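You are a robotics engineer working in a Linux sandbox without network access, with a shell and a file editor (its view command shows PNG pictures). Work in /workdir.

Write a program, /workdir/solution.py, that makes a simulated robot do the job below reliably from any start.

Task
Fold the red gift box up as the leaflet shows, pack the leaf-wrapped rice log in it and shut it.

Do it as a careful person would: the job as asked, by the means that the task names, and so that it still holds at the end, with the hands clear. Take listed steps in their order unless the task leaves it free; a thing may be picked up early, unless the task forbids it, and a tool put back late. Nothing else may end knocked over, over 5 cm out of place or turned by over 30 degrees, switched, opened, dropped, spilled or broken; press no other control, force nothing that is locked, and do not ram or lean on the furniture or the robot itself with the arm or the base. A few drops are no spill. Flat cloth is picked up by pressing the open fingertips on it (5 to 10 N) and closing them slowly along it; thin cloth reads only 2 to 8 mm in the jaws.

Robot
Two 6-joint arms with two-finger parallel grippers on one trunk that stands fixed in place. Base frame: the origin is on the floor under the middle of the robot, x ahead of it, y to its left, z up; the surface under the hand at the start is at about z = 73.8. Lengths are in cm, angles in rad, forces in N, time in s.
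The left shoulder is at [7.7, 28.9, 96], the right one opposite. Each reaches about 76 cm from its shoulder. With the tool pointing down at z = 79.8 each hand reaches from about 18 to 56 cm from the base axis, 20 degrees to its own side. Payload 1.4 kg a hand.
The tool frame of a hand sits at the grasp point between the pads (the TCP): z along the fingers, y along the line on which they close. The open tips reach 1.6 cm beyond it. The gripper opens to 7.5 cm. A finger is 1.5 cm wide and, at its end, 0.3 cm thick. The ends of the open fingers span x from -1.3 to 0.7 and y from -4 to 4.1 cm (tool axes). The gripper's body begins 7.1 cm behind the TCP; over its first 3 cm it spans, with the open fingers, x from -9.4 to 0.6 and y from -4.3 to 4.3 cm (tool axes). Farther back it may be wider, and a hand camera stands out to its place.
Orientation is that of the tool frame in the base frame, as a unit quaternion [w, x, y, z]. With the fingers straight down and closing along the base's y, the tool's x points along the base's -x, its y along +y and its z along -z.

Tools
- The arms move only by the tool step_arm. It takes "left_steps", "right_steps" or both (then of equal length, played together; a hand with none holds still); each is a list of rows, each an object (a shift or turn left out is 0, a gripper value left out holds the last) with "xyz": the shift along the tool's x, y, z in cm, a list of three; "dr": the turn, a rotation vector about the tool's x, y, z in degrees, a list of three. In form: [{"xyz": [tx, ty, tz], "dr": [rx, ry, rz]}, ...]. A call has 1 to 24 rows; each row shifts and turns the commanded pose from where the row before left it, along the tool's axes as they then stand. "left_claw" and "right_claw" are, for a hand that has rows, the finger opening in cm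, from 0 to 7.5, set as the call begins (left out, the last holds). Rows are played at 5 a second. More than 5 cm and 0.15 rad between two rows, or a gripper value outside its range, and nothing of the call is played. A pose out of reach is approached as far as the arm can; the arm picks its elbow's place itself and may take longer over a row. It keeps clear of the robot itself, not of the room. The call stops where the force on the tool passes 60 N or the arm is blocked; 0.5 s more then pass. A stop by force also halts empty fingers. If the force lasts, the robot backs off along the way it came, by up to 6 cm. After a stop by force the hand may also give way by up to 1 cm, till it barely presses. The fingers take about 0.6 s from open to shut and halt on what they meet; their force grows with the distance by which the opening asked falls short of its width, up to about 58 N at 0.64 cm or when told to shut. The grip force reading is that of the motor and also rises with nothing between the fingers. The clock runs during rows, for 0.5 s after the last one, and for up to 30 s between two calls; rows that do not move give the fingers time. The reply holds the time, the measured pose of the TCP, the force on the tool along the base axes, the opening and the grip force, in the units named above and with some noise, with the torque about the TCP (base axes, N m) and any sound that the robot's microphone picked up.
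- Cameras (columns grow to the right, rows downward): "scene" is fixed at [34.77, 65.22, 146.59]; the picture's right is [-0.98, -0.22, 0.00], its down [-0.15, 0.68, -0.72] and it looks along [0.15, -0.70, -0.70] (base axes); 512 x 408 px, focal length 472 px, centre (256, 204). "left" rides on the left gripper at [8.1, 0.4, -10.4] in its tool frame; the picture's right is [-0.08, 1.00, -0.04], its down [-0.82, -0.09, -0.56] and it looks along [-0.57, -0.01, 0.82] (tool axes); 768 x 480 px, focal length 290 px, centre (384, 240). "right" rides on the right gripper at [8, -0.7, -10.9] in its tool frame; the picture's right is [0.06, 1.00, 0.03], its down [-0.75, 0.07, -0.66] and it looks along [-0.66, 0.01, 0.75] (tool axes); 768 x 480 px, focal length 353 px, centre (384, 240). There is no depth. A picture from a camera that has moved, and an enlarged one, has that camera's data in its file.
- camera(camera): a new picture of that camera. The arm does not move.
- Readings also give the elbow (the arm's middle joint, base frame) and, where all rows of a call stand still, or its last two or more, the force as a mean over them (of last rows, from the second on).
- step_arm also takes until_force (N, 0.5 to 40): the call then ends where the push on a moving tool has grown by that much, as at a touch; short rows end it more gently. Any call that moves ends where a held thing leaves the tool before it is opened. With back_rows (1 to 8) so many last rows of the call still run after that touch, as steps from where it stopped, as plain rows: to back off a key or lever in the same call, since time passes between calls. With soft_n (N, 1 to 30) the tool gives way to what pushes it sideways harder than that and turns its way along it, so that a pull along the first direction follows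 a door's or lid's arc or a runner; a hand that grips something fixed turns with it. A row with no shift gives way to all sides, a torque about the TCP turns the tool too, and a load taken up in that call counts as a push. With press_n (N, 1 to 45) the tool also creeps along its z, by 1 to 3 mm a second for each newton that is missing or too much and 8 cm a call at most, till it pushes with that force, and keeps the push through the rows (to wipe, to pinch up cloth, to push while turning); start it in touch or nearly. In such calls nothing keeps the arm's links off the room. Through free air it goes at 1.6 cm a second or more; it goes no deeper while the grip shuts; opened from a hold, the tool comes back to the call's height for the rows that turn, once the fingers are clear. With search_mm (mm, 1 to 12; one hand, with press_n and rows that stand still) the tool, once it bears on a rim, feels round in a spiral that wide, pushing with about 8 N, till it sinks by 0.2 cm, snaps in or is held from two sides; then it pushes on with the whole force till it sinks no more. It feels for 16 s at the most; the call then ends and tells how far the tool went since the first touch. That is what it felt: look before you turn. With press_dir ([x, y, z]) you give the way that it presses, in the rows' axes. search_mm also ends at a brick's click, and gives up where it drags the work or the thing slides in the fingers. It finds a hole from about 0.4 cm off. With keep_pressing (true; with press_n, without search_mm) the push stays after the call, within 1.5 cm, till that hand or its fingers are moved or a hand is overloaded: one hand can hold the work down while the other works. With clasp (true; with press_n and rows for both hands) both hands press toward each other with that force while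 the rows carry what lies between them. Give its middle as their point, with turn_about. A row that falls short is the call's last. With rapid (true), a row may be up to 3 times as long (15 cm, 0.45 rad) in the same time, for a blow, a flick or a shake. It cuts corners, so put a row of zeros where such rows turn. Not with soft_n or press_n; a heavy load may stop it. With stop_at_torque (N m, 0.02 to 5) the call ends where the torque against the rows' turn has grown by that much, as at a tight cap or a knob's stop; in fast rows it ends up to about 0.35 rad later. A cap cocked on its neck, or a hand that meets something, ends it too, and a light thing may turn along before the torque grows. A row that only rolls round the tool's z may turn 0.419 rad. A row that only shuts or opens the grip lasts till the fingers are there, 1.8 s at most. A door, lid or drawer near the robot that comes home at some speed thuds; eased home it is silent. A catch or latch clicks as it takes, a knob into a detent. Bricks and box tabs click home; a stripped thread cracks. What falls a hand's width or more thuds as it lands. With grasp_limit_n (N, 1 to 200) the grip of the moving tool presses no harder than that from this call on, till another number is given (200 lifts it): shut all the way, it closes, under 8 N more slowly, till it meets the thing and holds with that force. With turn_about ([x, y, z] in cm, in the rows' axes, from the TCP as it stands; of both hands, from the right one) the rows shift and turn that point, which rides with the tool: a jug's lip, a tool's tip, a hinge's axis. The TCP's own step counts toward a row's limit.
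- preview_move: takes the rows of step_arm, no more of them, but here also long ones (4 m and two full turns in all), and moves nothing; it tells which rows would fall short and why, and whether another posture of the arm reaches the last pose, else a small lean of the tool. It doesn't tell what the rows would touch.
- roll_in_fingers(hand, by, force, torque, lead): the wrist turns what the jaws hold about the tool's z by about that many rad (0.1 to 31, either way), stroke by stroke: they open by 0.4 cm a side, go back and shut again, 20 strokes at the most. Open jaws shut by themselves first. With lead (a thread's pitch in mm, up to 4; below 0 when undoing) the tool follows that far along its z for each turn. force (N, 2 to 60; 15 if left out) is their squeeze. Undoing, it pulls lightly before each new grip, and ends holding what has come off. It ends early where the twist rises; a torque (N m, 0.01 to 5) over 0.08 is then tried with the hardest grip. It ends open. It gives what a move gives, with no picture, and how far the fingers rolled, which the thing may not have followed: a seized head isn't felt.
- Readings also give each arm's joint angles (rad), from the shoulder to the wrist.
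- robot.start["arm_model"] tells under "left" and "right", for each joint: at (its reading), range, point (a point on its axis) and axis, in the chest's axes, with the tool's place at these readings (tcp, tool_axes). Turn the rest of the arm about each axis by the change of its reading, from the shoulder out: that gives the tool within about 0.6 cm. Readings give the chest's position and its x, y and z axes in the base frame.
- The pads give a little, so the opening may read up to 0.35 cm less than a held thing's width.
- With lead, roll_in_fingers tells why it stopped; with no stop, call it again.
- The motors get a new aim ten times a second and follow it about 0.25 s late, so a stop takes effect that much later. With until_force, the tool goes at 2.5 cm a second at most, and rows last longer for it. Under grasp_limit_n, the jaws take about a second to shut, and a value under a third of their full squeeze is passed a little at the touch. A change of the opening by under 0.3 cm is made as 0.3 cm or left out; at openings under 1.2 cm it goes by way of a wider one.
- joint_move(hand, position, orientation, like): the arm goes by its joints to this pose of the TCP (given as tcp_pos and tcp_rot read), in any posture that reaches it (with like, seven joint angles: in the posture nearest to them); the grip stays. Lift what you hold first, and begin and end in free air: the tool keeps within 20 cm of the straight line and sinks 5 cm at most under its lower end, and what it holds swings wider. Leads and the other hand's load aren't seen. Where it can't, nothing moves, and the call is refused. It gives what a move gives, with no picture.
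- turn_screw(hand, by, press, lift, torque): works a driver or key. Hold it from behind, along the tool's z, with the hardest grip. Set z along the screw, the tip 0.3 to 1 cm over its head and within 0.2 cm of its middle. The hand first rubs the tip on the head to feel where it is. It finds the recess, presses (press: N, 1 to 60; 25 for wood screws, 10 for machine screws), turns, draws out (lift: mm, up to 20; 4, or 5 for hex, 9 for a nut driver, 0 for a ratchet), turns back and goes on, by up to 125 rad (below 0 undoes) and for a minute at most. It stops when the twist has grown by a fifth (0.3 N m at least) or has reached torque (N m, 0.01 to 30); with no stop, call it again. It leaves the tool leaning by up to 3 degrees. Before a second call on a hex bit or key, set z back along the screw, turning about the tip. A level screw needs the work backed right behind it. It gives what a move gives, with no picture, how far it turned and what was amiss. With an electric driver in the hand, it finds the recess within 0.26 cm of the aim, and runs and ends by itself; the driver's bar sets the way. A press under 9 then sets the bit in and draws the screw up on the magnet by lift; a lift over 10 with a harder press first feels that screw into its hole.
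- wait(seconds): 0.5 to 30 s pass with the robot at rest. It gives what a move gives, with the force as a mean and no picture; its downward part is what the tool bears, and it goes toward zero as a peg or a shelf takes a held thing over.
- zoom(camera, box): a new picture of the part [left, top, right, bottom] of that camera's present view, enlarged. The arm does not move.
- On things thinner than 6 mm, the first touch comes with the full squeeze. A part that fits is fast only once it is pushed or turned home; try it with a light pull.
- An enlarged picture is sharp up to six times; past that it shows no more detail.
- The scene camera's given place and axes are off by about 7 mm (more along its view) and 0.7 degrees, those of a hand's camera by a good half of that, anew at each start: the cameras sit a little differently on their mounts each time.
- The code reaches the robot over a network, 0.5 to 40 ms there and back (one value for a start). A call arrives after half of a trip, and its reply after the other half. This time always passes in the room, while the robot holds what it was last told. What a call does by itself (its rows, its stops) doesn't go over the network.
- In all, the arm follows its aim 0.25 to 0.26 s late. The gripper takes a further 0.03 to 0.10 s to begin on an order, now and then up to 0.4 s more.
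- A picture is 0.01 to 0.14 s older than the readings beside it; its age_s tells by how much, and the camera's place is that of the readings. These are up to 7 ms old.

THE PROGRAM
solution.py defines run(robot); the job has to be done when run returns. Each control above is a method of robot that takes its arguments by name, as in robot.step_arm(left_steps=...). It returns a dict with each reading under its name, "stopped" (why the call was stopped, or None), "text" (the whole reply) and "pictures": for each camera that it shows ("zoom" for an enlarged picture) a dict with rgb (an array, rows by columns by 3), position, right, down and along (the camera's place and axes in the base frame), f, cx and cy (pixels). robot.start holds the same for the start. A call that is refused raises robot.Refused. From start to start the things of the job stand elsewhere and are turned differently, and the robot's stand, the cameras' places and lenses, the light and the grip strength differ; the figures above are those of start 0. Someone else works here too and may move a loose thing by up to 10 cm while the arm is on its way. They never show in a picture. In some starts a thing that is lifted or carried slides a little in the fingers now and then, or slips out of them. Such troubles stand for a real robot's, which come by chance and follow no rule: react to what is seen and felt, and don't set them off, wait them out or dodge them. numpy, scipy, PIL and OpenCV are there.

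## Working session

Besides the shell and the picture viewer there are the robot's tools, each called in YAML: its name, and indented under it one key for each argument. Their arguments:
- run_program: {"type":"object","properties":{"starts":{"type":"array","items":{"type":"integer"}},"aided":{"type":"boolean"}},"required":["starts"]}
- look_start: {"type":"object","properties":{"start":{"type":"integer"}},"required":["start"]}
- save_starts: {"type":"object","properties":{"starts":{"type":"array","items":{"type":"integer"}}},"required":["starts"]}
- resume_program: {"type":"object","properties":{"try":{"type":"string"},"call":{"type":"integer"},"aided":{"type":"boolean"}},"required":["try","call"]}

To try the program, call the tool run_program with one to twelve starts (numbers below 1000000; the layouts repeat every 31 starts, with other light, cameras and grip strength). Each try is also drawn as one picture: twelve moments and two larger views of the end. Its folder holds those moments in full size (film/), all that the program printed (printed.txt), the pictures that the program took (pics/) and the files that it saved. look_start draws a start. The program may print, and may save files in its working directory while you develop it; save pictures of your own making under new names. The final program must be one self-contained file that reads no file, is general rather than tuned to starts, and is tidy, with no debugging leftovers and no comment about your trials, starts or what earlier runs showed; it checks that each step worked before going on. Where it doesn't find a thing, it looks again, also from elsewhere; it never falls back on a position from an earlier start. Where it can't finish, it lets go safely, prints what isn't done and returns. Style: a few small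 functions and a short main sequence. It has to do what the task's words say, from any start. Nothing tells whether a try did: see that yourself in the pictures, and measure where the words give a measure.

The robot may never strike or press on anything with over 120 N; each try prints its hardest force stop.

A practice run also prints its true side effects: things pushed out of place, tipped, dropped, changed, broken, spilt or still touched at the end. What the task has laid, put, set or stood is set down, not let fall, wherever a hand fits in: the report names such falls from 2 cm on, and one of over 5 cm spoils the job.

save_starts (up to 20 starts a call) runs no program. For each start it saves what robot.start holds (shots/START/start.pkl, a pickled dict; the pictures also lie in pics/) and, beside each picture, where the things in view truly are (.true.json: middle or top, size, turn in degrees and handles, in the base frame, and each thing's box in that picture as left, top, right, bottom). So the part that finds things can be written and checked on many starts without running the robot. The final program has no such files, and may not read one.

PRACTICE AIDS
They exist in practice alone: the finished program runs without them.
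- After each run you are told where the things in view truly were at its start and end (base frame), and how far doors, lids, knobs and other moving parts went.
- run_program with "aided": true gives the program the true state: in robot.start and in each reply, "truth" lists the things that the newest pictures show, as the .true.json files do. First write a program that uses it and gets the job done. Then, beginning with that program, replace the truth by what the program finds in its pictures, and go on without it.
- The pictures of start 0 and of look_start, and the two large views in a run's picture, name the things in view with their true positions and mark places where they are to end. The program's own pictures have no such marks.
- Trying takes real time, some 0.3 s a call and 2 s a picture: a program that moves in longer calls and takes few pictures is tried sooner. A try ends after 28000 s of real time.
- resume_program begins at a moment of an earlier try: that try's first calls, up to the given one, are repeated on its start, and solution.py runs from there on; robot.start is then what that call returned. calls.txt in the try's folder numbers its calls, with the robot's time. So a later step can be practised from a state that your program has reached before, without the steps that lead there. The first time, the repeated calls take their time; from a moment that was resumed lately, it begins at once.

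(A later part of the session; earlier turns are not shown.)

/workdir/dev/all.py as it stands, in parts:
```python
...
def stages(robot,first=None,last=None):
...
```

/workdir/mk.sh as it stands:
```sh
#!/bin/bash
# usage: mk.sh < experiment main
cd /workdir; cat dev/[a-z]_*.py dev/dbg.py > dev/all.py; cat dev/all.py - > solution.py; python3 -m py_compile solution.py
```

```bash
cd /workdir && cat dev/b_flat.py; cat tools/l.sh tools/sum.sh tools/part.sh tools/ed.py tools/fake.py
```

```text
# ---------------------------------------------------------- the flat blank

# Half of the blank's outline (cm): u runs from the front wall to the lid, v to the left.
OUTLINE = [(-9.7, 0), (-10.0, 0.75), (-10.78, 1.1), (-10.78, 8.85), (-10.66, 8.85), (-10.5, 11.05), (-9.05, 13.52),
           (-5.7, 13.52), (-5.2, 13.52), (-5.2, 14.78), (-4.9, 14.78), (-4.6, 20.8), (4.6, 20.8), (4.9, 14.78),
           (5.2, 14.78), (5.2, 13.52), (5.7, 13.52), (9.05, 13.52), (10.5, 11.05), (10.6, 9.9), (11.0, 9.6),
           (11.5, 9.9), (12.1, 10.7), (12.9, 11.5), (13.95, 12.3), (15.25, 13.13), (18.6, 13.13), (20.35, 8.27),
           (20.76, 8.27), (20.76, 7.85), (23.75, 7.85), (24.6, 7.68), (25.3, 7.2), (25.8, 6.5), (25.98, 5.65),
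           (25.98, 0)]
CARD = 0.2


def redness(colours):
    return (colours[..., 0] - colours[..., 1]) / (colours[..., 0] + colours[..., 1] + 20)


def laid(place, points):
    """Points of the blank's frame on the table; place is x, y and the lid's heading (rad)."""
    return np.asarray(points, float) @ rot(UP * place[2]).T + [place[0], place[1], 0]


def outline_samples():
    """Points along the blank's outline, with the outward direction at each."""
    points, normals = [], []
    for a, b in zip(np.array(OUTLINE), np.array(OUTLINE[1:])):
        count, (du, dv) = int(np.linalg.norm(b - a) / 0.6), unit(b - a)
        for i, side in itertools.product(range(count), (1, -1)):
            u, v = a + (b - a) * (i + 0.5) / count
            points.append((u, side * v, 0))
            normals.append((-dv, side * du, 0))
    return np.array(points), np.array(normals)


def table_map(view, height=0.0, cell=0.5):
    """The picture spread over the table, with the place of each cell."""
    x, y = np.meshgrid(np.arange(-5, 100, cell), np.arange(-55, 70, cell), indexing="ij")
    cells = np.stack([x, y, np.full_like(x, height)], -1)
    return view.colours(view.project(cells)), cells


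def card_evidence(view):
    """For each cell of the table's map: 1 where it looks like card, -1 like table, 0 like neither."""
    colours, cells = table_map(view)
    red = np.nan_to_num(redness(colours))
    coloured = np.nan_to_num(np.ptp(colours, axis=-1) / (colours.max(-1) + 10)) > 0.17
    near = coloured & (abs(cells[..., 0] - 50) < 20) & (abs(cells[..., 1] - 5) < 45)
    if near.sum() < 200:
        return 0 * red
    table, card = np.percentile(red[near], [25, 93])
    return np.clip((red - 0.4 * table - 0.6 * card) * 5 / (card - table + 1e-3), -1, 1) * coloured


def search_blank(*views):
    """Place of the flat blank that best matches the pictures, and how well (0 to 1)."""
    evidence = np.clip(sum(map(card_evidence, views)), -1, 1).astype(np.float32)
    cells = table_map(views[0])[1]
    corners = np.array([(u, v, 0) for u, v in OUTLINE] + [(u, -v, 0) for u, v in OUTLINE[::-1]])
    best = np.zeros(3), 0.0
    for turn in np.radians(np.arange(0, 360, 3)):
        shape = np.zeros((121, 121), np.uint8)
        cv2.fillPoly(shape, [np.round(laid((0, 0, turn), corners)[:, 1::-1] * 2 + 60).astype(np.int32)], 1)
        pattern = 2.0 * shape - cv2.dilate(shape, np.ones((9, 9), np.uint8))
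        _, score, _, (j, i) = cv2.minMaxLoc(cv2.matchTemplate(evidence, pattern.astype(np.float32), cv2.TM_CCORR))
        if score / abs(pattern).sum() > best[1]:
            best = vec(*cells[i + 60, j + 60, :2], turn), score / abs(pattern).sum()
    return best


def trace_outline(view, place, pose_of, spread, ranges):
    """Fit the unknowns of `pose_of` (a camera pose) to the blank's edges in a picture.
    Returns them and the edges that agree: points, their pixels and the normals there."""
    points, outward = outline_samples()
    points, outward = laid(place, points), outward @ rot(UP * place[2]).T
    points[:, 2] = np.where(((view.p - points) * outward).sum(1) > 0, 0.02, CARD - 0.02)
    x = np.zeros(len(spread))
    for span in ranges:
        pose = pose_of(x)
        pixels = view.project(points, pose)
        normals = unit(view.project(points + 0.1 * np.cross(UP, outward), pose) - pixels)[:, ::-1] * [-1, 1]
        steps = np.arange(-span - 3, span + 3.1, 0.5)
        colours = view.colours(pixels[:, None] + normals[:, None] * steps[:, None])
        red = redness(colours)
        drop = np.nan_to_num(red[:, 4:-8] - red[:, 8:-4]) * (red[:, :-12] > 0.22)
        drop *= colours[:, 12:, 0] > 0.45 * colours[:, :-12, 0]
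        seen = drop.max(1) > 0.05
        found = (pixels + normals * steps[6:-6][drop.argmax(1), None])[seen]

        def misses(x):
            return np.r_[((view.project(points[seen], pose_of(x)) - found) * normals[seen]).sum(1), x / spread]

        x = least_squares(misses, x, loss="cauchy", f_scale=max(0.7, span / 6), x_scale=spread, max_nfev=20).x
    good = abs(misses(x)[:len(found)]) < 1.2
    return x, (points[seen][good], found[good], normals[seen][good])


def refine_blank(view, place, ranges=(8, 5, 3)):
    """The blank's place by its edges, and the number of edge points that agree."""
    centre = vec(place[0], place[1], 0)

    def pose_of(x):
        back = rot(-UP * x[2])
        return centre + back @ (view.p - centre - [x[0], x[1], 0]), back @ view.R

    x, edges = trace_outline(view, place, pose_of, vec(3, 3, 0.1), ranges)
    return place + x, len(edges[0])


def sight(view, place, ranges):
    """A camera's true pose by the flat blank at a known place, and the edges that gave it."""
    def pose_of(x):
        return view.p + x[:3], rot(x[3:]) @ view.R

    x, edges = trace_outline(view, place, pose_of, vec(1.5, 1.5, 1.5, 0.08, 0.08, 0.08), ranges)
    return pose_of(x), edges


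# ------------------------------------------------------------- calibration

ERROR_SPREAD = np.r_[[0.04] * 6, [2.0] * 3, [0.7] * 3, [0.006] * 3]


def find_fingertips(arm, view):
    """Corners of the two fingertips in the tool's frame, with their pixels, where they show against the card."""
    found = []
    for side in (-1, 1):
        corner = vec(0.6, side * (arm.opening / 2 + 0.12), 0)
        u, v = np.round(view.project(corner, arm.eye_in_tool(arm.errors))).astype(int) - 40
        patch = view.rgb[v:v + 80, u:u + 80].astype(np.float32)
        vivid = cv2.resize(patch[..., 0] - patch[..., 1], None, fx=4, fy=4, interpolation=cv2.INTER_CUBIC)
        if redness(patch[:4]).min() < 0.2:
            continue
        _, labels, stats, _ = cv2.connectedComponentsWithStats((vivid < 0.52 * np.median(vivid[:16])).astype(np.uint8))
        if len(stats) > 1:
            rows, columns = np.nonzero(labels == 1 + stats[1:, cv2.CC_STAT_AREA].argmax())
            top = columns[rows <= rows.min() + 6]
            if rows.min() > 16 and rows.max() == 319 and np.ptp(top) < 48:
                found.append((corner, vec(u + top.mean() / 4 - 0.375, v + rows.min() / 4 - 0.25)))
    return found


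def solve_errors(arm):
    """Joint offsets, the arm's stand and the camera's seat, from all its sightings of the blank."""
    def misses(errors):
        parts = [errors / ERROR_SPREAD]
        for view, sag, (points, pixels, normals), tips in arm.sightings:
            parts.append(((view.project(points, arm.eye(view.q, errors, sag)) - pixels) * normals).sum(1) / 3)
            parts += [(view.project(corner, arm.eye_in_tool(errors)) - pixel) * 1.5 for corner, pixel in tips]
        return np.concatenate(parts)

    fit = least_squares(misses, arm.errors, loss="soft_l1", x_scale=ERROR_SPREAD, max_nfev=25)
    arm.errors = fit.x
    for view, *_ in arm.sightings:
        view.p, view.R = arm.eye(view.q)
    return 3 * np.median(abs(fit.fun))


def viewpoints(rig, arm, place, count):
    """Postures, as different as can be, from which the hand's camera sees the blank."""
    middle, found = laid(place, (4, 0, 0)), []
    for short in (0, 7, 14, 21):
        target = middle + short * unit((arm.points[0] - middle) * [1, 1, 0])
        for camera, lean, toward in itertools.product(range(0, 360, 30), (12, 35), range(0, 360, 60)):
            R = attitude(camera, lean, toward)
            along = R @ [-0.52, 0, 0.85]
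            p = target - 30 * along - R @ arm.eye_in_tool(arm.errors)[0]
            if along[2] < -0.65 and p[2] > 9.5 and p[0] < 54:
                q = arm.reach(p, R, arm.zero, 0.12, 0)
                if q is not None and 0.8 < q[2] < 2.5 and clearance(rig, arm, [q]) > 4:
                    found.append(q)
        if len(found) > 2 * count:
            break
    chosen = sorted(found, key=lambda q: np.linalg.norm(q - arm.q))[:1]
    while len(chosen) < min(count, len(found)):
        chosen.append(max(found, key=lambda q: min(np.linalg.norm((q - c) * [1, 1, 1, 1, 1.5, 0.5]) for c in chosen)))
    return sorted(chosen, key=lambda q: q[5])


def park(rig, *arms):
    rig.play({arm: arm.swing(arm.aim, vec(0, -0.3, 2.05, 1.38, 1.57, 0)) for arm in arms})


def spot_blank(rig):
    """The flat blank's place by the scene camera, with the enlarged picture that gave it."""
    for _ in range(3):
        place, score = search_blank(rig.overview())
        if score > 0.35:
            view = rig.overview(laid(place, outline_samples()[0]))
            return refine_blank(view, place, (14, 8, 5, 3))[0], view
    raise Trouble("the flat box is not in sight")


def calibrate(rig):
    """Use the flat blank as a target to learn where the cameras and fingertips truly are. Returns its place."""
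    park(rig, *rig.arms)
    place, view = spot_blank(rig)
    rig.scene.p, rig.scene.R = sight(view, place, (6, 4, 3))[0]
    for arm in rig.arms:
        for _ in range(3):
            arm.sightings, miss = [], np.inf
            for q in viewpoints(rig, arm, place, 7):
                rig.play({arm: arm.swing(arm.aim, q) + [q] * 3}, {arm: 7.5})
                view = rig.look(arm)
                edges = sight(view, place, (50, 35, 25, 16, 10, 6, 4, 3))[1]
                if len(edges[0]) > 60:
                    arm.sightings.append((view, arm.sag(view.q), edges, find_fingertips(arm, view)))
                    miss = solve_errors(arm)
            park(rig, arm)
            before, place = place, spot_blank(rig)[0]
            if len(arm.sightings) > 3 and miss < 1.2 and np.linalg.norm(laid(place, (20, 0, 0)) - laid(before, (20, 0, 0))) < 0.4:
                break
            arm.errors = np.zeros(15)
        else:
            raise Trouble(f"the {arm.name} hand could not be calibrated")
    shift = (rig.left.errors[6:9] + rig.right.errors[6:9]) * [0.5, 0.5, 0]
    for arm in rig.arms:
        arm.errors[6:9] -= shift
    for view in [rig.scene] + [sighting[0] for arm in rig.arms for sighting in arm.sightings]:
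        view.p = view.p - shift
    return place - shift
#!/bin/bash
# l.sh RUN_startS [width]: log without tip/aim/box columns
sed 's/aim \[[^]]*\]//; s/tip \[[^]]*\]//; s/, 7[0-9]\.[0-9]\]/]/; s/ t0 / /; s/  */ /g; s/stopped in row \([0-9]*\) (\([a-z]*\) hand): the held thing left.*/slip \2/' /workdir/runs/$1/log.txt | cut -c1-${2:-150}
#!/bin/bash
# one line per start: steps reached (call), troubles
for d in /workdir/runs/$1*/; do echo "== $(basename $d): $(grep -h SAVED $d/log.txt | awk '{printf "%s %s, ",$2,$4}')"; grep -h "Trouble\|CRASH\|GAVE\|!!" $d/log.txt | grep -v "heard" | cut -c1-150 | head -${2:-4}; done
#!/bin/bash
# part.sh run from_step [lines]
sed -n "/SAVED $2/,\$p" /workdir/runs/$1/log.txt | grep -v array | sed 's/tip \[[^]]*\] aim \[[^]]*\]//; s/, 7[0-9]\.[0-9]\]/]/; s/  */ /g; s/\. / /g; s/\.\]/]/g; s/\[ /[/g; s/ t0//; s/ {}//; s/ box / /' | cut -c1-${4:-170} | head -${3:-40}
def sub(f,a,b,n=1):
    f='/workdir/dev/'+f; s=open(f).read(); assert a in s,(f,a); open(f,'w').write(s.replace(a,b) if n==0 else s.replace(a,b,n))
def fn(f,name,new):
    """replace a whole top-level function or method"""
    import re
    f='/workdir/dev/'+f; s=open(f).read(); m=re.search(r'^( *)def %s\(.*\n(?:(?:\1 .*)?\n)*'%name,s+'\n',re.M); assert m,name
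    old=m.group(0).rstrip('\n'); open(f,'w').write(s.replace(old,new.strip('\n')))
"""dry run of solution.py's motions with an ideal robot (no physics): python3 tools/fake.py"""
import sys,time,numpy as np
sys.path.insert(0,'/workdir')
import solution as S
def play(self,tracks,claws=None,**o):
    for arm,t in tracks.items():
        arm.aim=arm.q=t[-1]
        if (claws or {}).get(arm) is not None: arm.opening=claws[arm]
    g=gap(self)
    if g<3.5: print('   gap %.1f'%g,[f.name for f in __import__('traceback').extract_stack()[3:-1]])
    return True
S.Rig.play=play
S.shot=lambda rig,box,tag,arm=None,*a,**k: None
S.own=lambda rig,arm,tag,*a,**k: None
def gap(rig):
    a,b=[x.bulk(x.q) for x in rig.arms]; return (S.cdist(a[:,:3],b[:,:3])-a[:,3:]-b[:,3]).min()
def survey(rig,*a,**k): S.expect(rig,*a,**k); S.stand_by(rig); return rig.box
S.survey=survey; S.pack_log=lambda *a:None; S.save=lambda *a,**k:None; S.say=lambda *a,**k:None
S.Spy.take=lambda s,r:None
class R:
    start={'time':float(sys.argv[1]) if len(sys.argv)>1 else 0}; Refused=Exception
t=time.time(); S.run(R); print('cpu',time.time()-t)
```

```bash
cd /workdir && cat > /tmp/full.py <<'E'
@guarded
def run(robot): stages(robot)
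E
./mk.sh < /tmp/full.py && mkdir -p bak/088 && cp dev/*.py bak/088/ && df -h /workdir | tail -1
```

```text
/dev/vda        252G  5.8G   76G   8% /
```

run_program:
  starts: [2,4,13,17,21,0,7,19]
  aided: true

```text
start 2: the program ran to its end; ended at 628 s after 336 calls; force stops 0; side effects: none; picture: runs/088_start2/film.png
truly, at the start (base frame, cm): red gift box middle [48.2, 11.6, 73.5], turned -83.0 degrees; leaf-wrapped rice log middle [67.4, -9.9, 75.6], turned -75.0 degrees; red gift box inside top [48.6, 11.7, 73.6], turned -83.0 degrees; glass with sweet milk middle [45.0, -51.0, 77.3], turned -45.0 degrees; red gift box left front ear middle [39.1, 21.6, 73.5], turned to -0.0 degrees (shut 90.0, open 0.0); red gift box front wall middle [40.4, 10.6, 73.5], turned to -0.0 degrees (shut 90.0, open 0.0); red gift box left outer wall middle [46.7, 23.5, 73.5], turned to 0.0 degrees (shut 90.0, open 0.0); red gift box left wall top middle [46.3, 26.5, 73.5], turned to -0.0 degrees (shut 90.0, open 0.0); red gift box left inner wall middle [46.0, 29.5, 73.5], turned to -0.0 degrees (shut 90.0, open 0.0); filter chamber middle [54.0, -43.1, 76.0], turned -113.0 degrees; red gift box left back ear middle [54.6, 23.6, 73.5], turned to -0.0 degrees (shut 90.0, open 0.0); red gift box right front ear middle [41.9, -0.3, 73.5], turned to -0.0 degrees (shut 90.0, open 0.0); red gift box back wall middle [56.1, 12.6, 73.5], turned to -0.0 degrees (shut 90.0, open 0.0); filter plate middle [61.7, -47.9, 74.4], turned -72.0 degrees; red gift box right outer wall middle [49.7, -0.2, 73.5], turned to -0.0 degrees (shut 90.0, open 0.0); coffee serving tray middle [57.4, -66.9, 74.5], turned -119.0 degrees
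truly, at the end (base frame, cm): red gift box middle [50.1, -15.4, 73.5], turned 25.0 degrees; leaf-wrapped rice log middle [64.4, -19.3, 75.6], turned -50.0 degrees; red gift box inside top [49.9, -15.1, 73.6], turned 25.0 degrees; red gift box left lid wing middle [36.0, -9.7, 81.9], turned to 0.0 degrees (shut 90.0, open 0.0); red gift box left inner wall middle [33.8, -23.1, 73.6], turned to -0.0 degrees (shut 90.0, open 0.0); red gift box left back ear middle [37.6, -14.7, 76.1], turned to -0.3 degrees (shut 90.0, open 0.0); red gift box left wall top middle [36.5, -21.8, 73.6], turned to -0.0 degrees (shut 90.0, open 0.0); red gift box left front ear middle [42.7, -25.5, 76.1], turned to -12.6 degrees (shut 90.0, open 0.0); red gift box left outer wall middle [39.3, -20.5, 73.6], turned to 0.3 degrees (shut 90.0, open 0.0); red gift box tuck flap middle [43.1, -0.3, 86.6], turned to 16.3 degrees (shut 90.0, open 0.0); red gift box lid middle [45.5, -5.5, 81.8], turned to -36.3 degrees (shut 90.0, open 0.0); red gift box back wall middle [47.6, -10.0, 76.2], turned to 71.3 degrees (shut 90.0, open 0.0); red gift box front wall middle [52.4, -20.4, 76.3], turned to 81.5 degrees (shut 90.0, open 0.0); glass with sweet milk middle [45.0, -51.0, 77.3], turned -45.0 degrees; filter chamber middle [54.0, -43.1, 76.0], turned -113.0 degrees; red gift box right lid wing middle [54.8, -1.0, 81.9], turned to 0.1 degrees (shut 90.0, open 0.0)
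truly, parts that move: red gift box left front ear turns from 90 (shut) to 0 (open) degrees: -0 at the start, -27.7 to -0 on the way, -12.6 at the end; red gift box front wall turns from 90 (shut) to 0 (open) degrees: -0 at the start, -0 to 150.1 on the way, 81.5 at the end; red gift box left outer wall turns from 90 (shut) to 0 (open) degrees: 0 at the start, -0.8 to 0.9 on the way, 0.3 at the end; red gift box left wall top turns from 90 (shut) to 0 (open) degrees: -0 at the start, -0 to -0 on the way, -0 at the end; red gift box left inner wall turns from 90 (shut) to 0 (open) degrees: -0 at the start, -0 to -0 on the way, -0 at the end; red gift box left back ear turns from 90 (shut) to 0 (open) degrees: -0 at the start, -4.7 to -0 on the way, -0.3 at the end; red gift box right front ear turns from 90 (shut) to 0 (open) degrees: -0 at the start, -27.7 to -0 on the way, -12.6 at the end; red gift box back wall turns from 90 (shut) to 0 (open) degrees: -0 at the start, -0.3 to 144 on the way, 71.3 at the end

start 4: the program ran to its end; ended at 1241 s after 678 calls; force stops 0; side effects: none; picture: runs/088_start4/film.png
truly, at the start (base frame, cm): red gift box middle [42.9, 16.5, 74.4], turned -147.0 degrees; leaf-wrapped rice log middle [48.1, -14.3, 76.5], turned 30.0 degrees; red gift box inside top [43.1, 16.1, 74.5], turned -147.0 degrees; glass with sweet milk middle [28.7, -51.4, 78.3], turned -42.0 degrees; filter chamber middle [41.9, -37.8, 76.9], turned -105.0 degrees; red gift box front wall middle [38.5, 23.1, 74.4], turned to -0.0 degrees (shut 90.0, open 0.0); red gift box right front ear middle [29.3, 17.0, 74.4], turned to -0.0 degrees (shut 90.0, open 0.0); filter plate middle [50.2, -48.4, 75.3], turned -93.0 degrees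; red gift box right outer wall middle [32.8, 10.0, 74.4], turned to -0.0 degrees (shut 90.0, open 0.0); red gift box right wall top middle [30.3, 8.3, 74.4], turned to -0.0 degrees (shut 90.0, open 0.0); red gift box left front ear middle [47.9, 29.0, 74.4], turned to -0.0 degrees (shut 90.0, open 0.0); red gift box right inner wall middle [27.7, 6.6, 74.4], turned to -0.0 degrees (shut 90.0, open 0.0); red gift box right back ear middle [37.8, 3.9, 74.4], turned to -0.0 degrees (shut 90.0, open 0.0); red gift box back wall middle [47.2, 9.8, 74.4], turned to -0.0 degrees (shut 90.0, open 0.0); red gift box left outer wall middle [52.9, 23.0, 74.4], turned to -0.0 degrees (shut 90.0, open 0.0); coffee serving tray middle [44.3, -65.3, 75.4], turned -49.0 degrees
truly, at the end (base frame, cm): red gift box middle [41.1, 3.8, 74.4], turned -83.0 degrees; red gift box left wall top middle [40.0, 12.6, 80.1], turned to 92.8 degrees (shut 90.0, open 0.0); red gift box left outer wall middle [40.0, 12.8, 77.2], turned to 89.5 degrees (shut 90.0, open 0.0); red gift box left lid wing middle [40.1, 11.8, 77.7], turned to 94.4 degrees (shut 90.0, open 0.0); red gift box left inner wall middle [40.1, 12.3, 77.3], turned to 86.5 degrees (shut 90.0, open 0.0); filter chamber middle [41.9, -37.8, 76.9], turned -105.0 degrees; red gift box right wall top middle [42.2, -5.0, 80.1], turned to 94.7 degrees (shut 90.0, open 0.0); red gift box lid middle [41.1, 3.8, 79.9], turned to 91.2 degrees (shut 90.0, open 0.0); red gift box right outer wall middle [42.2, -5.2, 77.2], turned to 89.6 degrees (shut 90.0, open 0.0); red gift box front wall middle [36.0, 3.2, 77.2], turned to 89.2 degrees (shut 90.0, open 0.0); red gift box right lid wing middle [42.1, -4.2, 77.8], turned to 95.5 degrees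 (shut 90.0, open 0.0); red gift box tuck flap middle [36.2, 3.2, 77.1], turned to 88.4 degrees (shut 90.0, open 0.0); red gift box right inner wall middle [42.2, -4.7, 77.3], turned to 84.5 degrees (shut 90.0, open 0.0); glass with sweet milk middle [28.7, -51.4, 78.3], turned -42.0 degrees; red gift box back wall middle [46.1, 4.4, 77.2], turned to 91.2 degrees (shut 90.0, open 0.0); filter plate middle [50.2, -48.4, 75.3], turned -93.0 degrees
truly, parts that move: red gift box front wall turns from 90 (shut) to 0 (open) degrees: -0 at the start, -0 to 146.7 on the way, 89.2 at the end; red gift box right front ear turns from 90 (shut) to 0 (open) degrees: -0 at the start, -20.8 to 172 on the way, 89.4 at the end; red gift box right outer wall turns from 90 (shut) to 0 (open) degrees: -0 at the start, -0.1 to 90.5 on the way, 89.6 at the end; red gift box right wall top turns from 90 (shut) to 0 (open) degrees: -0 at the start, -0.2 to 95.8 on the way, 94.7 at the end; red gift box left front ear turns from 90 (shut) to 0 (open) degrees: -0 at the start, -20.8 to 172 on the way, 89.7 at the end; red gift box right inner wall turns from 90 (shut) to 0 (open) degrees: -0 at the start, -0.2 to 136.7 on the way, 84.5 at the end; red gift box right back ear turns from 90 (shut) to 0 (open) degrees: -0 at the start, -11.7 to 167.6 on the way, 89.5 at the end; red gift box back wall turns from 90 (shut) to 0 (open) degrees: -0 at the start, -1.2 to 146.4 on the way, 91.2 at the end

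start 13: the program ran to its end; ended at 517 s after 287 calls; force stops 0; side effects: none; picture: runs/088_start13/film.png
truly, at the start (base frame, cm): red gift box middle [49.3, 11.5, 74.8], turned -6.0 degrees; leaf-wrapped rice log middle [55.3, -7.7, 76.9], turned 57.0 degrees; red gift box inside top [49.4, 11.9, 74.9], turned -6.0 degrees; red gift box left inner wall middle [31.4, 13.4, 74.8], turned to -0.0 degrees (shut 90.0, open 0.0); red gift box left wall top middle [34.4, 13.1, 74.8], turned to -0.0 degrees (shut 90.0, open 0.0); red gift box left outer wall middle [37.5, 12.8, 74.8], turned to -0.0 degrees (shut 90.0, open 0.0); glass with sweet milk middle [46.5, -48.1, 78.6], turned -106.0 degrees; red gift box left back ear middle [39.2, 20.4, 74.8], turned to -0.0 degrees (shut 90.0, open 0.0); filter chamber middle [45.0, -33.2, 77.2], turned -102.0 degrees; red gift box left front ear middle [37.5, 4.9, 74.8], turned to -0.0 degrees (shut 90.0, open 0.0); red gift box left lid wing middle [40.7, 28.4, 74.8], turned to -0.0 degrees (shut 90.0, open 0.0); red gift box back wall middle [50.2, 19.4, 74.8], turned to -0.0 degrees (shut 90.0, open 0.0); red gift box front wall middle [48.5, 3.6, 74.8], turned to -0.0 degrees (shut 90.0, open 0.0); red gift box lid middle [51.0, 27.2, 74.8], turned to -0.0 degrees (shut 90.0, open 0.0); red gift box tuck flap middle [51.8, 34.7, 74.8], turned to 0.0 degrees (shut 90.0, open 0.0); filter plate middle [63.3, -44.1, 75.7], turned -106.0 degrees
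truly, at the end (base frame, cm): red gift box middle [45.5, -20.0, 74.8], turned 16.0 degrees; leaf-wrapped rice log middle [64.6, -22.5, 76.9], turned 111.0 degrees; red gift box inside top [45.4, -19.6, 74.9], turned 16.0 degrees; red gift box left lid wing middle [32.1, -10.8, 81.1], turned to 0.2 degrees (shut 90.0, open 0.0); red gift box left front ear middle [36.6, -28.6, 77.5], turned to -12.5 degrees (shut 90.0, open 0.0); red gift box tuck flap middle [41.3, -5.6, 88.1], turned to 12.2 degrees (shut 90.0, open 0.0); red gift box left inner wall middle [28.2, -25.1, 74.9], turned to -0.0 degrees (shut 90.0, open 0.0); red gift box left wall top middle [31.1, -24.2, 74.9], turned to -0.0 degrees (shut 90.0, open 0.0); red gift box left outer wall middle [34.1, -23.4, 74.9], turned to 0.5 degrees (shut 90.0, open 0.0); red gift box left back ear middle [32.8, -15.8, 75.6], turned to 1.3 degrees (shut 90.0, open 0.0); red gift box lid middle [42.0, -8.0, 81.0], turned to 50.3 degrees (shut 90.0, open 0.0); red gift box front wall middle [47.0, -25.1, 77.6], turned to 86.1 degrees (shut 90.0, open 0.0); red gift box back wall middle [43.3, -12.5, 75.6], turned to 16.2 degrees (shut 90.0, open 0.0); red gift box right lid wing middle [51.9, -5.0, 81.1], turned to 0.0 degrees (shut 90.0, open 0.0); red gift box right front ear middle [57.7, -22.1, 77.5], turned to -3.3 degrees (shut 90.0, open 0.0); glass with sweet milk middle [46.5, -48.1, 78.6], turned -106.0 degrees
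truly, parts that move: red gift box left inner wall turns from 90 (shut) to 0 (open) degrees: -0 at the start, -0 to -0 on the way, -0 at the end; red gift box left wall top turns from 90 (shut) to 0 (open) degrees: -0 at the start, -0 to -0 on the way, -0 at the end; red gift box left outer wall turns from 90 (shut) to 0 (open) degrees: -0 at the start, -0 to 2.5 on the way, 0.5 at the end; red gift box left back ear turns from 90 (shut) to 0 (open) degrees: -0 at the start, -0 to 1.9 on the way, 1.3 at the end; red gift box left front ear turns from 90 (shut) to 0 (open) degrees: -0 at the start, -27.7 to -0 on the way, -12.5 at the end; red gift box left lid wing turns from 90 (shut) to 0 (open) degrees: -0 at the start, -0 to 0.2 on the way, 0.2 at the end; red gift box back wall turns from 90 (shut) to 0 (open) degrees: -0 at the start, -0.9 to 70.7 on the way, 16.2 at the end; red gift box front wall turns from 90 (shut) to 0 (open) degrees: -0 at the start, -0 to 149.3 on the way, 86.1 at the end

start 17: the program ran to its end; ended at 806 s after 497 calls; force stops 0; side effects: none; picture: runs/088_start17/film.png
truly, at the start (base frame, cm): red gift box middle [36.3, 6.3, 73.7], turned -95.0 degrees; leaf-wrapped rice log middle [46.0, -20.4, 75.8], turned 148.0 degrees; red gift box inside top [36.7, 6.3, 73.8], turned -95.0 degrees; glass with sweet milk middle [36.7, -56.3, 77.4], turned -68.0 degrees; filter chamber middle [34.2, -47.5, 76.0], turned -64.0 degrees; red gift box left front ear middle [29.6, 18.1, 73.7], turned to -0.0 degrees (shut 90.0, open 0.0); red gift box left outer wall middle [37.4, 18.2, 73.7], turned to -0.0 degrees (shut 90.0, open 0.0); red gift box front wall middle [28.4, 7.1, 73.7], turned to -0.0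 degrees (shut 90.0, open 0.0); red gift box left wall top middle [37.7, 21.3, 73.7], turned to -0.0 degrees (shut 90.0, open 0.0); filter plate middle [52.6, -49.0, 74.5], turned -102.0 degrees; red gift box left inner wall middle [38.0, 24.3, 73.7], turned to -0.0 degrees (shut 90.0, open 0.0); red gift box left back ear middle [45.1, 16.6, 73.7], turned to -0.0 degrees (shut 90.0, open 0.0); red gift box back wall middle [44.2, 5.6, 73.7], turned to -0.0 degrees (shut 90.0, open 0.0); coffee serving tray middle [48.0, -70.7, 74.6], turned -95.0 degrees; red gift box right front ear middle [27.5, -4.0, 73.7], turned to -0.0 degrees (shut 90.0, open 0.0); red gift box right outer wall middle [35.2, -5.6, 73.7], turned to -0.0 degrees (shut 90.0, open 0.0)
truly, at the end (base frame, cm): red gift box middle [46.8, 16.3, 73.7], turned 14.0 degrees; leaf-wrapped rice log middle [58.3, -24.3, 75.8], turned 120.0 degrees; red gift box inside top [46.7, 16.7, 73.8], turned 14.0 degrees; red gift box tuck flap middle [44.0, 27.6, 89.1], turned to 12.0 degrees (shut 90.0, open 0.0); red gift box left lid wing middle [34.1, 24.2, 81.8], turned to 0.9 degrees (shut 90.0, open 0.0); red gift box lid middle [44.2, 26.8, 81.7], turned to 46.8 degrees (shut 90.0, open 0.0); red gift box left back ear middle [34.3, 20.7, 75.2], turned to 1.2 degrees (shut 90.0, open 0.0); red gift box back wall middle [45.0, 23.6, 75.2], turned to 32.7 degrees (shut 90.0, open 0.0); red gift box left wall top middle [32.2, 12.6, 73.7], turned to 0.7 degrees (shut 90.0, open 0.0); red gift box left outer wall middle [35.2, 13.4, 73.7], turned to 0.0 degrees (shut 90.0, open 0.0); red gift box left inner wall middle [29.3, 11.9, 73.7], turned to 0.6 degrees (shut 90.0, open 0.0); red gift box right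 lid wing middle [54.2, 29.3, 81.8], turned to 0.0 degrees (shut 90.0, open 0.0); red gift box left front ear middle [37.6, 7.9, 76.3], turned to -12.0 degrees (shut 90.0, open 0.0); filter chamber middle [34.2, -47.5, 76.0], turned -64.0 degrees; red gift box front wall middle [48.1, 11.0, 76.5], turned to 82.9 degrees (shut 90.0, open 0.0); red gift box right back ear middle [55.7, 26.1, 75.1], turned to -0.0 degrees (shut 90.0, open 0.0)
truly, parts that move: red gift box left front ear turns from 90 (shut) to 0 (open) degrees: -0 at the start, -27.7 to -0 on the way, -12 at the end; red gift box left outer wall turns from 90 (shut) to 0 (open) degrees: -0 at the start, -0 to 5.4 on the way, 0 at the end; red gift box front wall turns from 90 (shut) to 0 (open) degrees: -0 at the start, -0 to 150.2 on the way, 82.9 at the end; red gift box left wall top turns from 90 (shut) to 0 (open) degrees: -0 at the start, -0 to 0.9 on the way, 0.7 at the end; red gift box left inner wall turns from 90 (shut) to 0 (open) degrees: -0 at the start, -0 to 0.7 on the way, 0.6 at the end; red gift box left back ear turns from 90 (shut) to 0 (open) degrees: -0 at the start, -0 to 4.2 on the way, 1.2 at the end; red gift box back wall turns from 90 (shut) to 0 (open) degrees: -0 at the start, -0.4 to 71 on the way, 32.7 at the end; red gift box right front ear turns from 90 (shut) to 0 (open) degrees: -0 at the start, -27.7 to 0.1 on the way, -12.6 at the end

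start 21: the program ran to its end; ended at 1127 s after 630 calls; force stops 0; side effects: none; picture: runs/088_start21/film.png
truly, at the start (base frame, cm): red gift box middle [48.1, 6.6, 74.0], turned -89.0 degrees; leaf-wrapped rice log middle [69.9, -12.1, 76.1], turned -17.0 degrees; red gift box inside top [48.5, 6.6, 74.1], turned -89.0 degrees; glass with sweet milk middle [46.5, -54.7, 78.2], turned -105.0 degrees; filter chamber middle [50.3, -46.7, 76.7], turned -104.0 degrees; coffee serving tray middle [53.8, -70.0, 75.0], turned -124.0 degrees; filter plate middle [68.2, -58.7, 75.0], turned -49.0 degrees; red gift box left inner wall middle [48.0, 24.7, 74.0], turned to -0.0 degrees (shut 90.0, open 0.0); red gift box left front ear middle [40.3, 17.6, 74.0], turned to -0.0 degrees (shut 90.0, open 0.0); red gift box left wall top middle [48.0, 21.7, 74.0], turned to -0.0 degrees (shut 90.0, open 0.0); filter press middle [45.2, -89.7, 75.7], turned -91.0 degrees
truly, at the end (base frame, cm): red gift box middle [57.2, -2.8, 74.0], turned -141.0 degrees; leaf-wrapped rice log middle [64.2, -19.8, 76.1], turned -50.0 degrees; red gift box inside top [57.4, -3.1, 74.1], turned -141.0 degrees; red gift box right inner wall middle [43.2, -14.2, 74.7], turned to 12.9 degrees (shut 90.0, open 0.0); red gift box right lid wing middle [54.8, -16.3, 83.8], turned to 0.2 degrees (shut 90.0, open 0.0); red gift box right wall top middle [45.5, -12.3, 74.0], turned to 0.6 degrees (shut 90.0, open 0.0); red gift box right outer wall middle [47.9, -10.4, 74.0], turned to 0.1 degrees (shut 90.0, open 0.0); red gift box right front ear middle [48.3, -6.1, 76.8], turned to 88.1 degrees (shut 90.0, open 0.0); red gift box right back ear middle [52.5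, -11.0, 77.0], turned to 92.3 degrees (shut 90.0, open 0.0); filter chamber middle [50.3, -46.7, 76.7], turned -104.0 degrees; red gift box tuck flap middle [65.2, -12.7, 90.1], turned to 11.8 degrees (shut 90.0, open 0.0); glass with sweet milk middle [46.5, -54.7, 78.2], turned -105.0 degrees; red gift box front wall middle [53.8, 1.2, 76.8], turned to 87.1 degrees (shut 90.0, open 0.0); red gift box lid middle [62.8, -9.7, 83.7], turned to -25.4 degrees (shut 90.0, open 0.0)
truly, parts that move: red gift box left inner wall turns from 90 (shut) to 0 (open) degrees: -0 at the start, -0.1 to 30.9 on the way, 11.1 at the end; red gift box left front ear turns from 90 (shut) to 0 (open) degrees: -0 at the start, -23.3 to 172 on the way, 97.7 at the end; red gift box left wall top turns from 90 (shut) to 0 (open) degrees: -0 at the start, -2.1 to 103.5 on the way, 57.7 at the end; red gift box left outer wall turns from 90 (shut) to 0 (open) degrees: -0 at the start, -1.1 to 90.6 on the way, 21 at the end; red gift box front wall turns from 90 (shut) to 0 (open) degrees: -0 at the start, -0 to 147.6 on the way, 87.1 at the end; red gift box right front ear turns from 90 (shut) to 0 (open) degrees: -0 at the start, -23.3 to 172 on the way, 88.1 at the end; red gift box right inner wall turns from 90 (shut) to 0 (open) degrees: -0 at the start, -0 to 35.2 on the way, 12.9 at the end; red gift box right wall top turns from 90 (shut) to 0 (open) degrees: -0 at the start, -0 to 1.7 on the way, 0.6 at the end

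start 0: the program ran to its end; ended at 1360 s after 742 calls; force stops 1, the hardest at 80 N; side effects: none; picture: runs/088_start0/film.png
truly, at the start (base frame, cm): red gift box middle [42.1, 5.6, 73.9], turned -86.0 degrees; leaf-wrapped rice log middle [56.2, -11.8, 76.0], turned -72.0 degrees; red gift box inside top [42.5, 5.6, 74.0], turned -86.0 degrees; red gift box left front ear middle [33.7, 16.1, 73.9], turned to -0.0 degrees (shut 90.0, open 0.0); red gift box front wall middle [34.2, 5.1, 73.9], turned to -0.0 degrees (shut 90.0, open 0.0); red gift box right inner wall middle [43.2, -12.4, 73.9], turned to -0.0 degrees (shut 90.0, open 0.0); red gift box right wall top middle [43.1, -9.4, 73.9], turned to -0.0 degrees (shut 90.0, open 0.0); red gift box left outer wall middle [41.4, 17.5, 73.9], turned to -0.0 degrees (shut 90.0, open 0.0); red gift box right front ear middle [35.1, -5.9, 73.9], turned to -0.0 degrees (shut 90.0, open 0.0); red gift box left wall top middle [41.2, 20.6, 73.9], turned to -0.0 degrees (shut 90.0, open 0.0); red gift box right outer wall middle [42.9, -6.3, 73.9], turned to -0.0 degrees (shut 90.0, open 0.0); red gift box left inner wall middle [41.0, 23.6, 73.9], turned to -0.0 degrees (shut 90.0, open 0.0); red gift box left back ear middle [49.2, 17.1, 73.9], turned to -0.0 degrees (shut 90.0, open 0.0); red gift box back wall middle [50.1, 6.1, 73.9], turned to -0.0 degrees (shut 90.0, open 0.0); red gift box right back ear middle [50.6, -5.0, 73.9], turned to -0.0 degrees (shut 90.0, open 0.0); filter chamber middle [44.2, -40.7, 76.5], turned -90.0 degrees
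truly, at the end (base frame, cm): red gift box middle [42.5, 2.5, 73.9], turned -89.0 degrees; leaf-wrapped rice log middle [62.5, -19.5, 76.0], turned -50.0 degrees; red gift box inside top [42.9, 2.5, 74.0], turned -89.0 degrees; red gift box left wall top middle [42.3, 11.4, 79.5], turned to 94.3 degrees (shut 90.0, open 0.0); red gift box left lid wing middle [49.7, 13.0, 84.2], turned to 0.3 degrees (shut 90.0, open 0.0); red gift box left front ear middle [39.4, 11.3, 76.5], turned to 89.5 degrees (shut 90.0, open 0.0); red gift box left outer wall middle [42.3, 11.6, 76.7], turned to 89.5 degrees (shut 90.0, open 0.0); red gift box left inner wall middle [42.3, 11.1, 76.7], turned to 84.9 degrees (shut 90.0, open 0.0); red gift box right inner wall middle [42.8, -15.5, 74.5], turned to 13.0 degrees (shut 90.0, open 0.0); red gift box left back ear middle [45.2, 11.4, 76.6], turned to 89.4 degrees (shut 90.0, open 0.0); red gift box right lid wing middle [50.2, -7.7, 84.1], turned to -1.1 degrees (shut 90.0, open 0.0); red gift box right front ear middle [39.8, -6.4, 76.5], turned to 88.9 degrees (shut 90.0, open 0.0); red gift box right wall top middle [42.8, -12.5, 73.9], turned to -0.9 degrees (shut 90.0, open 0.0); filter chamber middle [44.2, -40.7, 76.5], turned -90.0 degrees; red gift box tuck flap middle [52.8, 2.7, 91.0], turned to 9.3 degrees (shut 90.0, open 0.0); red gift box front wall middle [37.4, 2.4, 76.7], turned to 89.9 degrees (shut 90.0, open 0.0)
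truly, parts that move: red gift box left front ear turns from 90 (shut) to 0 (open) degrees: -0 at the start, -22.6 to 172 on the way, 89.5 at the end; red gift box front wall turns from 90 (shut) to 0 (open) degrees: -0 at the start, -0 to 147.4 on the way, 89.9 at the end; red gift box right inner wall turns from 90 (shut) to 0 (open) degrees: -0 at the start, -0 to 40.7 on the way, 13 at the end; red gift box right wall top turns from 90 (shut) to 0 (open) degrees: -0 at the start, -4 to 10.1 on the way, -0.9 at the end; red gift box left outer wall turns from 90 (shut) to 0 (open) degrees: -0 at the start, -0.2 to 90.6 on the way, 89.5 at the end; red gift box right front ear turns from 90 (shut) to 0 (open) degrees: -0 at the start, -22.6 to 172 on the way, 88.9 at the end; red gift box left wall top turns from 90 (shut) to 0 (open) degrees: -0 at the start, -0.3 to 109.9 on the way, 94.3 at the end; red gift box right outer wall turns from 90 (shut) to 0 (open) degrees: -0 at the start, -0.9 to 2.6 on the way, 0.1 at the end

start 7: the program ran to its end; ended at 803 s after 411 calls; force stops 0; side effects: none; picture: runs/088_start7/film.png
truly, at the start (base frame, cm): red gift box middle [57.2, 23.4, 75.1], turned 79.0 degrees; leaf-wrapped rice log middle [67.1, -1.6, 77.2], turned 101.0 degrees; red gift box inside top [56.8, 23.4, 75.2], turned 79.0 degrees; glass with sweet milk middle [45.4, -50.0, 79.2], turned -34.0 degrees; red gift box tuck flap middle [34.3, 27.9, 75.1], turned to 0.0 degrees (shut 90.0, open 0.0); red gift box left lid wing middle [39.5, 16.3, 75.1], turned to -0.0 degrees (shut 90.0, open 0.0); red gift box lid middle [41.7, 26.5, 75.1], turned to -0.0 degrees (shut 90.0, open 0.0); red gift box back wall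 middle [49.4, 24.9, 75.1], turned to -0.0 degrees (shut 90.0, open 0.0); filter chamber middle [53.3, -37.3, 77.7], turned -35.0 degrees; red gift box left back ear middle [47.4, 14.0, 75.1], turned to -0.0 degrees (shut 90.0, open 0.0); red gift box right lid wing middle [43.6, 36.6, 75.1], turned to -0.0 degrees (shut 90.0, open 0.0); red gift box right back ear middle [51.7, 35.7, 75.1], turned to -0.0 degrees (shut 90.0, open 0.0); red gift box left outer wall middle [54.8, 11.6, 75.1], turned to 0.0 degrees (shut 90.0, open 0.0); red gift box left wall top middle [54.2, 8.6, 75.1], turned to -0.0 degrees (shut 90.0, open 0.0); red gift box left inner wall middle [53.6, 5.7, 75.1], turned to -0.0 degrees (shut 90.0, open 0.0); red gift box right outer wall middle [59.5, 35.1, 75.1], turned to -0.0 degrees (shut 90.0, open 0.0)
truly, at the end (base frame, cm): red gift box middle [51.9, -11.8, 75.1], turned 29.0 degrees; leaf-wrapped rice log middle [64.2, -18.9, 77.2], turned 130.0 degrees; red gift box inside top [51.7, -11.5, 75.2], turned 29.0 degrees; red gift box left lid wing middle [37.3, -7.1, 83.5], turned to 0.5 degrees (shut 90.0, open 0.0); red gift box left inner wall middle [36.1, -20.6, 75.1], turned to -0.0 degrees (shut 90.0, open 0.0); red gift box left wall top middle [38.8, -19.2, 75.1], turned to 0.0 degrees (shut 90.0, open 0.0); red gift box left front ear middle [45.1, -22.2, 77.7], turned to -11.6 degrees (shut 90.0, open 0.0); red gift box left back ear middle [39.2, -11.9, 77.5], turned to -0.8 degrees (shut 90.0, open 0.0); red gift box left outer wall middle [41.4, -17.7, 75.1], turned to 0.3 degrees (shut 90.0, open 0.0); red gift box tuck flap middle [43.7, 2.7, 88.5], turned to 15.0 degrees (shut 90.0, open 0.0); red gift box lid middle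 [46.4, -2.1, 83.4], turned to -29.8 degrees (shut 90.0, open 0.0); red gift box front wall middle [54.5, -16.5, 77.9], turned to 85.1 degrees (shut 90.0, open 0.0); filter chamber middle [53.3, -37.3, 77.7], turned -35.0 degrees; red gift box back wall middle [48.9, -6.4, 77.7], turned to 67.7 degrees (shut 90.0, open 0.0); glass with sweet milk middle [45.4, -50.0, 79.2], turned -34.0 degrees; red gift box right lid wing middle [55.4, 3.1, 83.5], turned to 0.1 degrees (shut 90.0, open 0.0)
truly, parts that move: red gift box tuck flap turns from 90 (shut) to 0 (open) degrees: 0 at the start, 0 to 47.4 on the way, 15 at the end; red gift box left lid wing turns from 90 (shut) to 0 (open) degrees: -0 at the start, -0 to 0.5 on the way, 0.5 at the end; red gift box lid turns from 90 (shut) to 0 (open) degrees: -0 at the start, -73.6 to 21.1 on the way, -29.8 at the end; red gift box back wall turns from 90 (shut) to 0 (open) degrees: -0 at the start, -0.2 to 143 on the way, 67.7 at the end; red gift box left back ear turns from 90 (shut) to 0 (open) degrees: -0 at the start, -6.4 to -0 on the way, -0.8 at the end; red gift box right lid wing turns from 90 (shut) to 0 (open) degrees: -0 at the start, -0 to 0.1 on the way, 0.1 at the end; red gift box right back ear turns from 90 (shut) to 0 (open) degrees: -0 at the start, -6.1 to 0.1 on the way, -0.9 at the end; red gift box left outer wall turns from 90 (shut) to 0 (open) degrees: 0 at the start, -0.3 to 2.1 on the way, 0.3 at the end

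start 19: the program ran to its end; ended at 690 s after 363 calls; force stops 0; side effects: none; picture: runs/088_start19/film.png
truly, at the start (base frame, cm): red gift box middle [46.8, 1.7, 74.7], turned -44.0 degrees; leaf-wrapped rice log middle [58.4, -22.4, 76.8], turned -39.0 degrees; red gift box inside top [47.1, 2.0, 74.8], turned -44.0 degrees; red gift box left wall top middle [36.0, 12.1, 74.7], turned to -0.0 degrees (shut 90.0, open 0.0); red gift box left inner wall middle [33.8, 14.2, 74.7], turned to -0.0 degrees (shut 90.0, open 0.0); red gift box left front ear middle [33.5, 3.8, 74.7], turned to -0.0 degrees (shut 90.0, open 0.0); red gift box left outer wall middle [38.2, 10.0, 74.7], turned to -0.0 degrees (shut 90.0, open 0.0); red gift box left back ear middle [44.3, 14.9, 74.7], turned to -0.0 degrees (shut 90.0, open 0.0); red gift box front wall middle [41.3, -4.0, 74.7], turned to -0.0 degrees (shut 90.0, open 0.0); filter chamber middle [41.5, -50.7, 77.1], turned -132.0 degrees; glass with sweet milk middle [38.9, -61.0, 78.5], turned -89.0 degrees; red gift box back wall middle [52.4, 7.4, 74.7], turned to -0.0 degrees (shut 90.0, open 0.0); red gift box left lid wing middle [50.4, 20.3, 74.7], turned to -0.0 degrees (shut 90.0, open 0.0); red gift box lid middle [57.8, 13.0, 74.7], turned to -0.0 degrees (shut 90.0, open 0.0); red gift box right front ear middle [49.4, -11.6, 74.7], turned to -0.0 degrees (shut 90.0, open 0.0); red gift box right outer wall middle [55.4, -6.6, 74.7], turned to -0.0 degrees (shut 90.0, open 0.0)
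truly, at the end (base frame, cm): red gift box middle [55.1, -13.1, 74.7], turned 33.0 degrees; leaf-wrapped rice log middle [62.3, -18.6, 76.8], turned -50.0 degrees; red gift box inside top [54.9, -12.7, 74.8], turned 33.0 degrees; red gift box left lid wing middle [40.5, -9.7, 83.5], turned to 0.9 degrees (shut 90.0, open 0.0); red gift box left inner wall middle [40.0, -22.9, 74.7], turned to -0.0 degrees (shut 90.0, open 0.0); red gift box left back ear middle [42.5, -14.0, 77.2], turned to -1.3 degrees (shut 90.0, open 0.0); red gift box left wall top middle [42.5, -21.2, 74.7], turned to 0.1 degrees (shut 90.0, open 0.0); red gift box left front ear middle [49.0, -24.0, 77.3], turned to -9.5 degrees (shut 90.0, open 0.0); red gift box left outer wall middle [45.1, -19.6, 74.7], turned to 0.4 degrees (shut 90.0, open 0.0); red gift box tuck flap middle [46.5, 0.2, 88.9], turned to 12.4 degrees (shut 90.0, open 0.0); red gift box lid middle [49.2, -4.1, 83.4], turned to -27.3 degrees (shut 90.0, open 0.0); red gift box back wall middle [51.8, -8.0, 77.3], turned to 70.1 degrees (shut 90.0, open 0.0); filter chamber middle [41.5, -50.7, 77.1], turned -132.0 degrees; red gift box front wall middle [58.1, -17.6, 77.4], turned to 82.2 degrees (shut 90.0, open 0.0); red gift box right lid wing middle [57.9, 1.6, 83.5], turned to 0.0 degrees (shut 90.0, open 0.0); glass with sweet milk middle [38.9, -61.0, 78.5], turned -89.0 degrees
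truly, parts that move: red gift box left wall top turns from 90 (shut) to 0 (open) degrees: -0 at the start, -0.1 to 0.1 on the way, 0.1 at the end; red gift box left inner wall turns from 90 (shut) to 0 (open) degrees: -0 at the start, -0.1 to -0 on the way, -0 at the end; red gift box left front ear turns from 90 (shut) to 0 (open) degrees: -0 at the start, -28.5 to -0 on the way, -9.5 at the end; red gift box left outer wall turns from 90 (shut) to 0 (open) degrees: -0 at the start, -0 to 0.9 on the way, 0.4 at the end; red gift box left back ear turns from 90 (shut) to 0 (open) degrees: -0 at the start, -3.2 to 1.1 on the way, -1.3 at the end; red gift box front wall turns from 90 (shut) to 0 (open) degrees: -0 at the start, -0 to 150.6 on the way, 82.2 at the end; red gift box back wall turns from 90 (shut) to 0 (open) degrees: -0 at the start, -0.3 to 141.8 on the way, 70.1 at the end; red gift box left lid wing turns from 90 (shut) to 0 (open) degrees: -0 at the start, -0 to 0.9 on the way, 0.9 at the end
```

```bash
cd /workdir && tools/sum.sh 088 6
```

```text
== 088_start0: set_up 59, lay_ready 169, raise_front 233, raise_back 288, face_front 308, lift_sides 343, fold_ears 379, roll_left 539, 
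   pry front 12 143 |6.67 -0.76 t-1.0 F7 g6 |5.25 -0.56 t56.5 F10 g5    !! 188 stopped in row 5 (left hand): the held thing left the tool; the command
   !! 430 stopped in row 2 (left hand): the force on the tool passed its limit at 80 N (the readings stopped in row 2 (left hand): the force on the to
   !! 506 stopped in row 2 (left hand): the held thing left the tool; the commanded pose is now the  stopped in row 2 (left hand): the held thing left
Trouble in roll_right: a side does not lock
Trouble in roll_right: a side does not lock
   !! 677  left hand oor: row 1 (row 1: the arm can't take that pose from this posture; short by 0.0 cm and 0.087 rad)
== 088_start13: set_up 52, lay_ready 112, raise_front 176, 
   !! 253 stopped in row 3 (left hand): the held thing left the tool; the commanded pose is now the  stopped in row 3 (left hand): the held thing left
Trouble in raise_back: the left hand cannot reach [40.5 -7.6 10.3]
Trouble in raise_back: the left hand cannot reach [ 41.9 -28.    9. ]
Trouble in raise_back: the left hand cannot reach [ 41.9 -28.    9. ]
GAVE UP
== 088_start17: set_up 62, lay_ready 141, raise_front 193, 
   pry front 8 143 |5.39 -0.23 t-1.2 F6 g3 |4.48 -0.20 t57.9 F12 g7 |3.87 1.00 t35.1 F5 g3    !! 161  left hand oor: row 1 (row 1: the arm can't take 
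Trouble in raise_back: the back wall does not stay up
Trouble in raise_back: the right hand cannot reach [42.9 25.1  9. ]
Trouble in raise_back: the right hand cannot reach [44.1 17.7  9. ]
GAVE UP
== 088_start19: set_up 52, lay_ready 162, raise_front 251, 
Trouble in raise_back: the left hand cannot reach [51.7 -9.1 12.3]
Trouble in raise_back: the left hand cannot reach [ 58.  -18.9   9. ]
Trouble in raise_back: the left hand cannot reach [ 58.1 -18.8   9. ]
GAVE UP
== 088_start2: set_up 54, lay_ready 148, raise_front 235, 
Trouble in raise_back: the left hand cannot reach [49.8 -9.  11.9]
Trouble in raise_back: the left hand cannot reach [ 49.9 -22.3   9. ]
Trouble in raise_back: the left hand cannot reach [ 49.9 -22.4   9. ]
GAVE UP
== 088_start21: set_up 63, lay_ready 231, raise_front 281, raise_back 347, face_front 357, lift_sides 381, fold_ears 417, 
   !! 471 stopped in row 2 (left hand): the held thing left the tool; the commanded pose is now the  stopped in row 2 (left hand): the held thing left
Trouble in roll_left: the back wall could not be held upright
Trouble in roll_left: the left hand cannot reach [57.8  4.2  9. ]
Trouble in roll_left: the left hand cannot reach [57.8  4.1  9. ]
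GAVE UP
== 088_start4: set_up 52, lay_ready 139, raise_front 237, raise_back 313, face_front 323, lift_sides 371, fold_ears 407, roll_left 492, roll_right 557, pack 578, fold_flaps 640, shut 678, 
   pry left inner 6 50 |6.54 -1.06 t-1.5 F6 g5 |5.33 -0.73 t34.6 F10 g2    !! 340 stopped in row 4 (left hand): the held thing left the tool; the comm
   !! 530  left hand oor: row 1 (row 1: the arm can't take that pose from this posture; short by 0.0 cm and 0.052 rad)
== 088_start7: set_up 69, lay_ready 187, raise_front 290, 
   !! 48 stopped in row 5 (right hand): the held thing left the tool; the commanded pose is now the stopped in row 5 (right hand): the held thing left
   !! 51 stopped in row 5 (right hand): the held thing left the tool; the commanded pose is now the stopped in row 5 (right hand): the held thing left
Trouble in raise_back: the left hand cannot reach [49.6 -9.6 12.5]
Trouble in raise_back: the left hand cannot reach [ 51.7 -18.2   9. ]
Trouble in raise_back: the left hand cannot reach [ 51.7 -18.2   9. ]
GAVE UP
```

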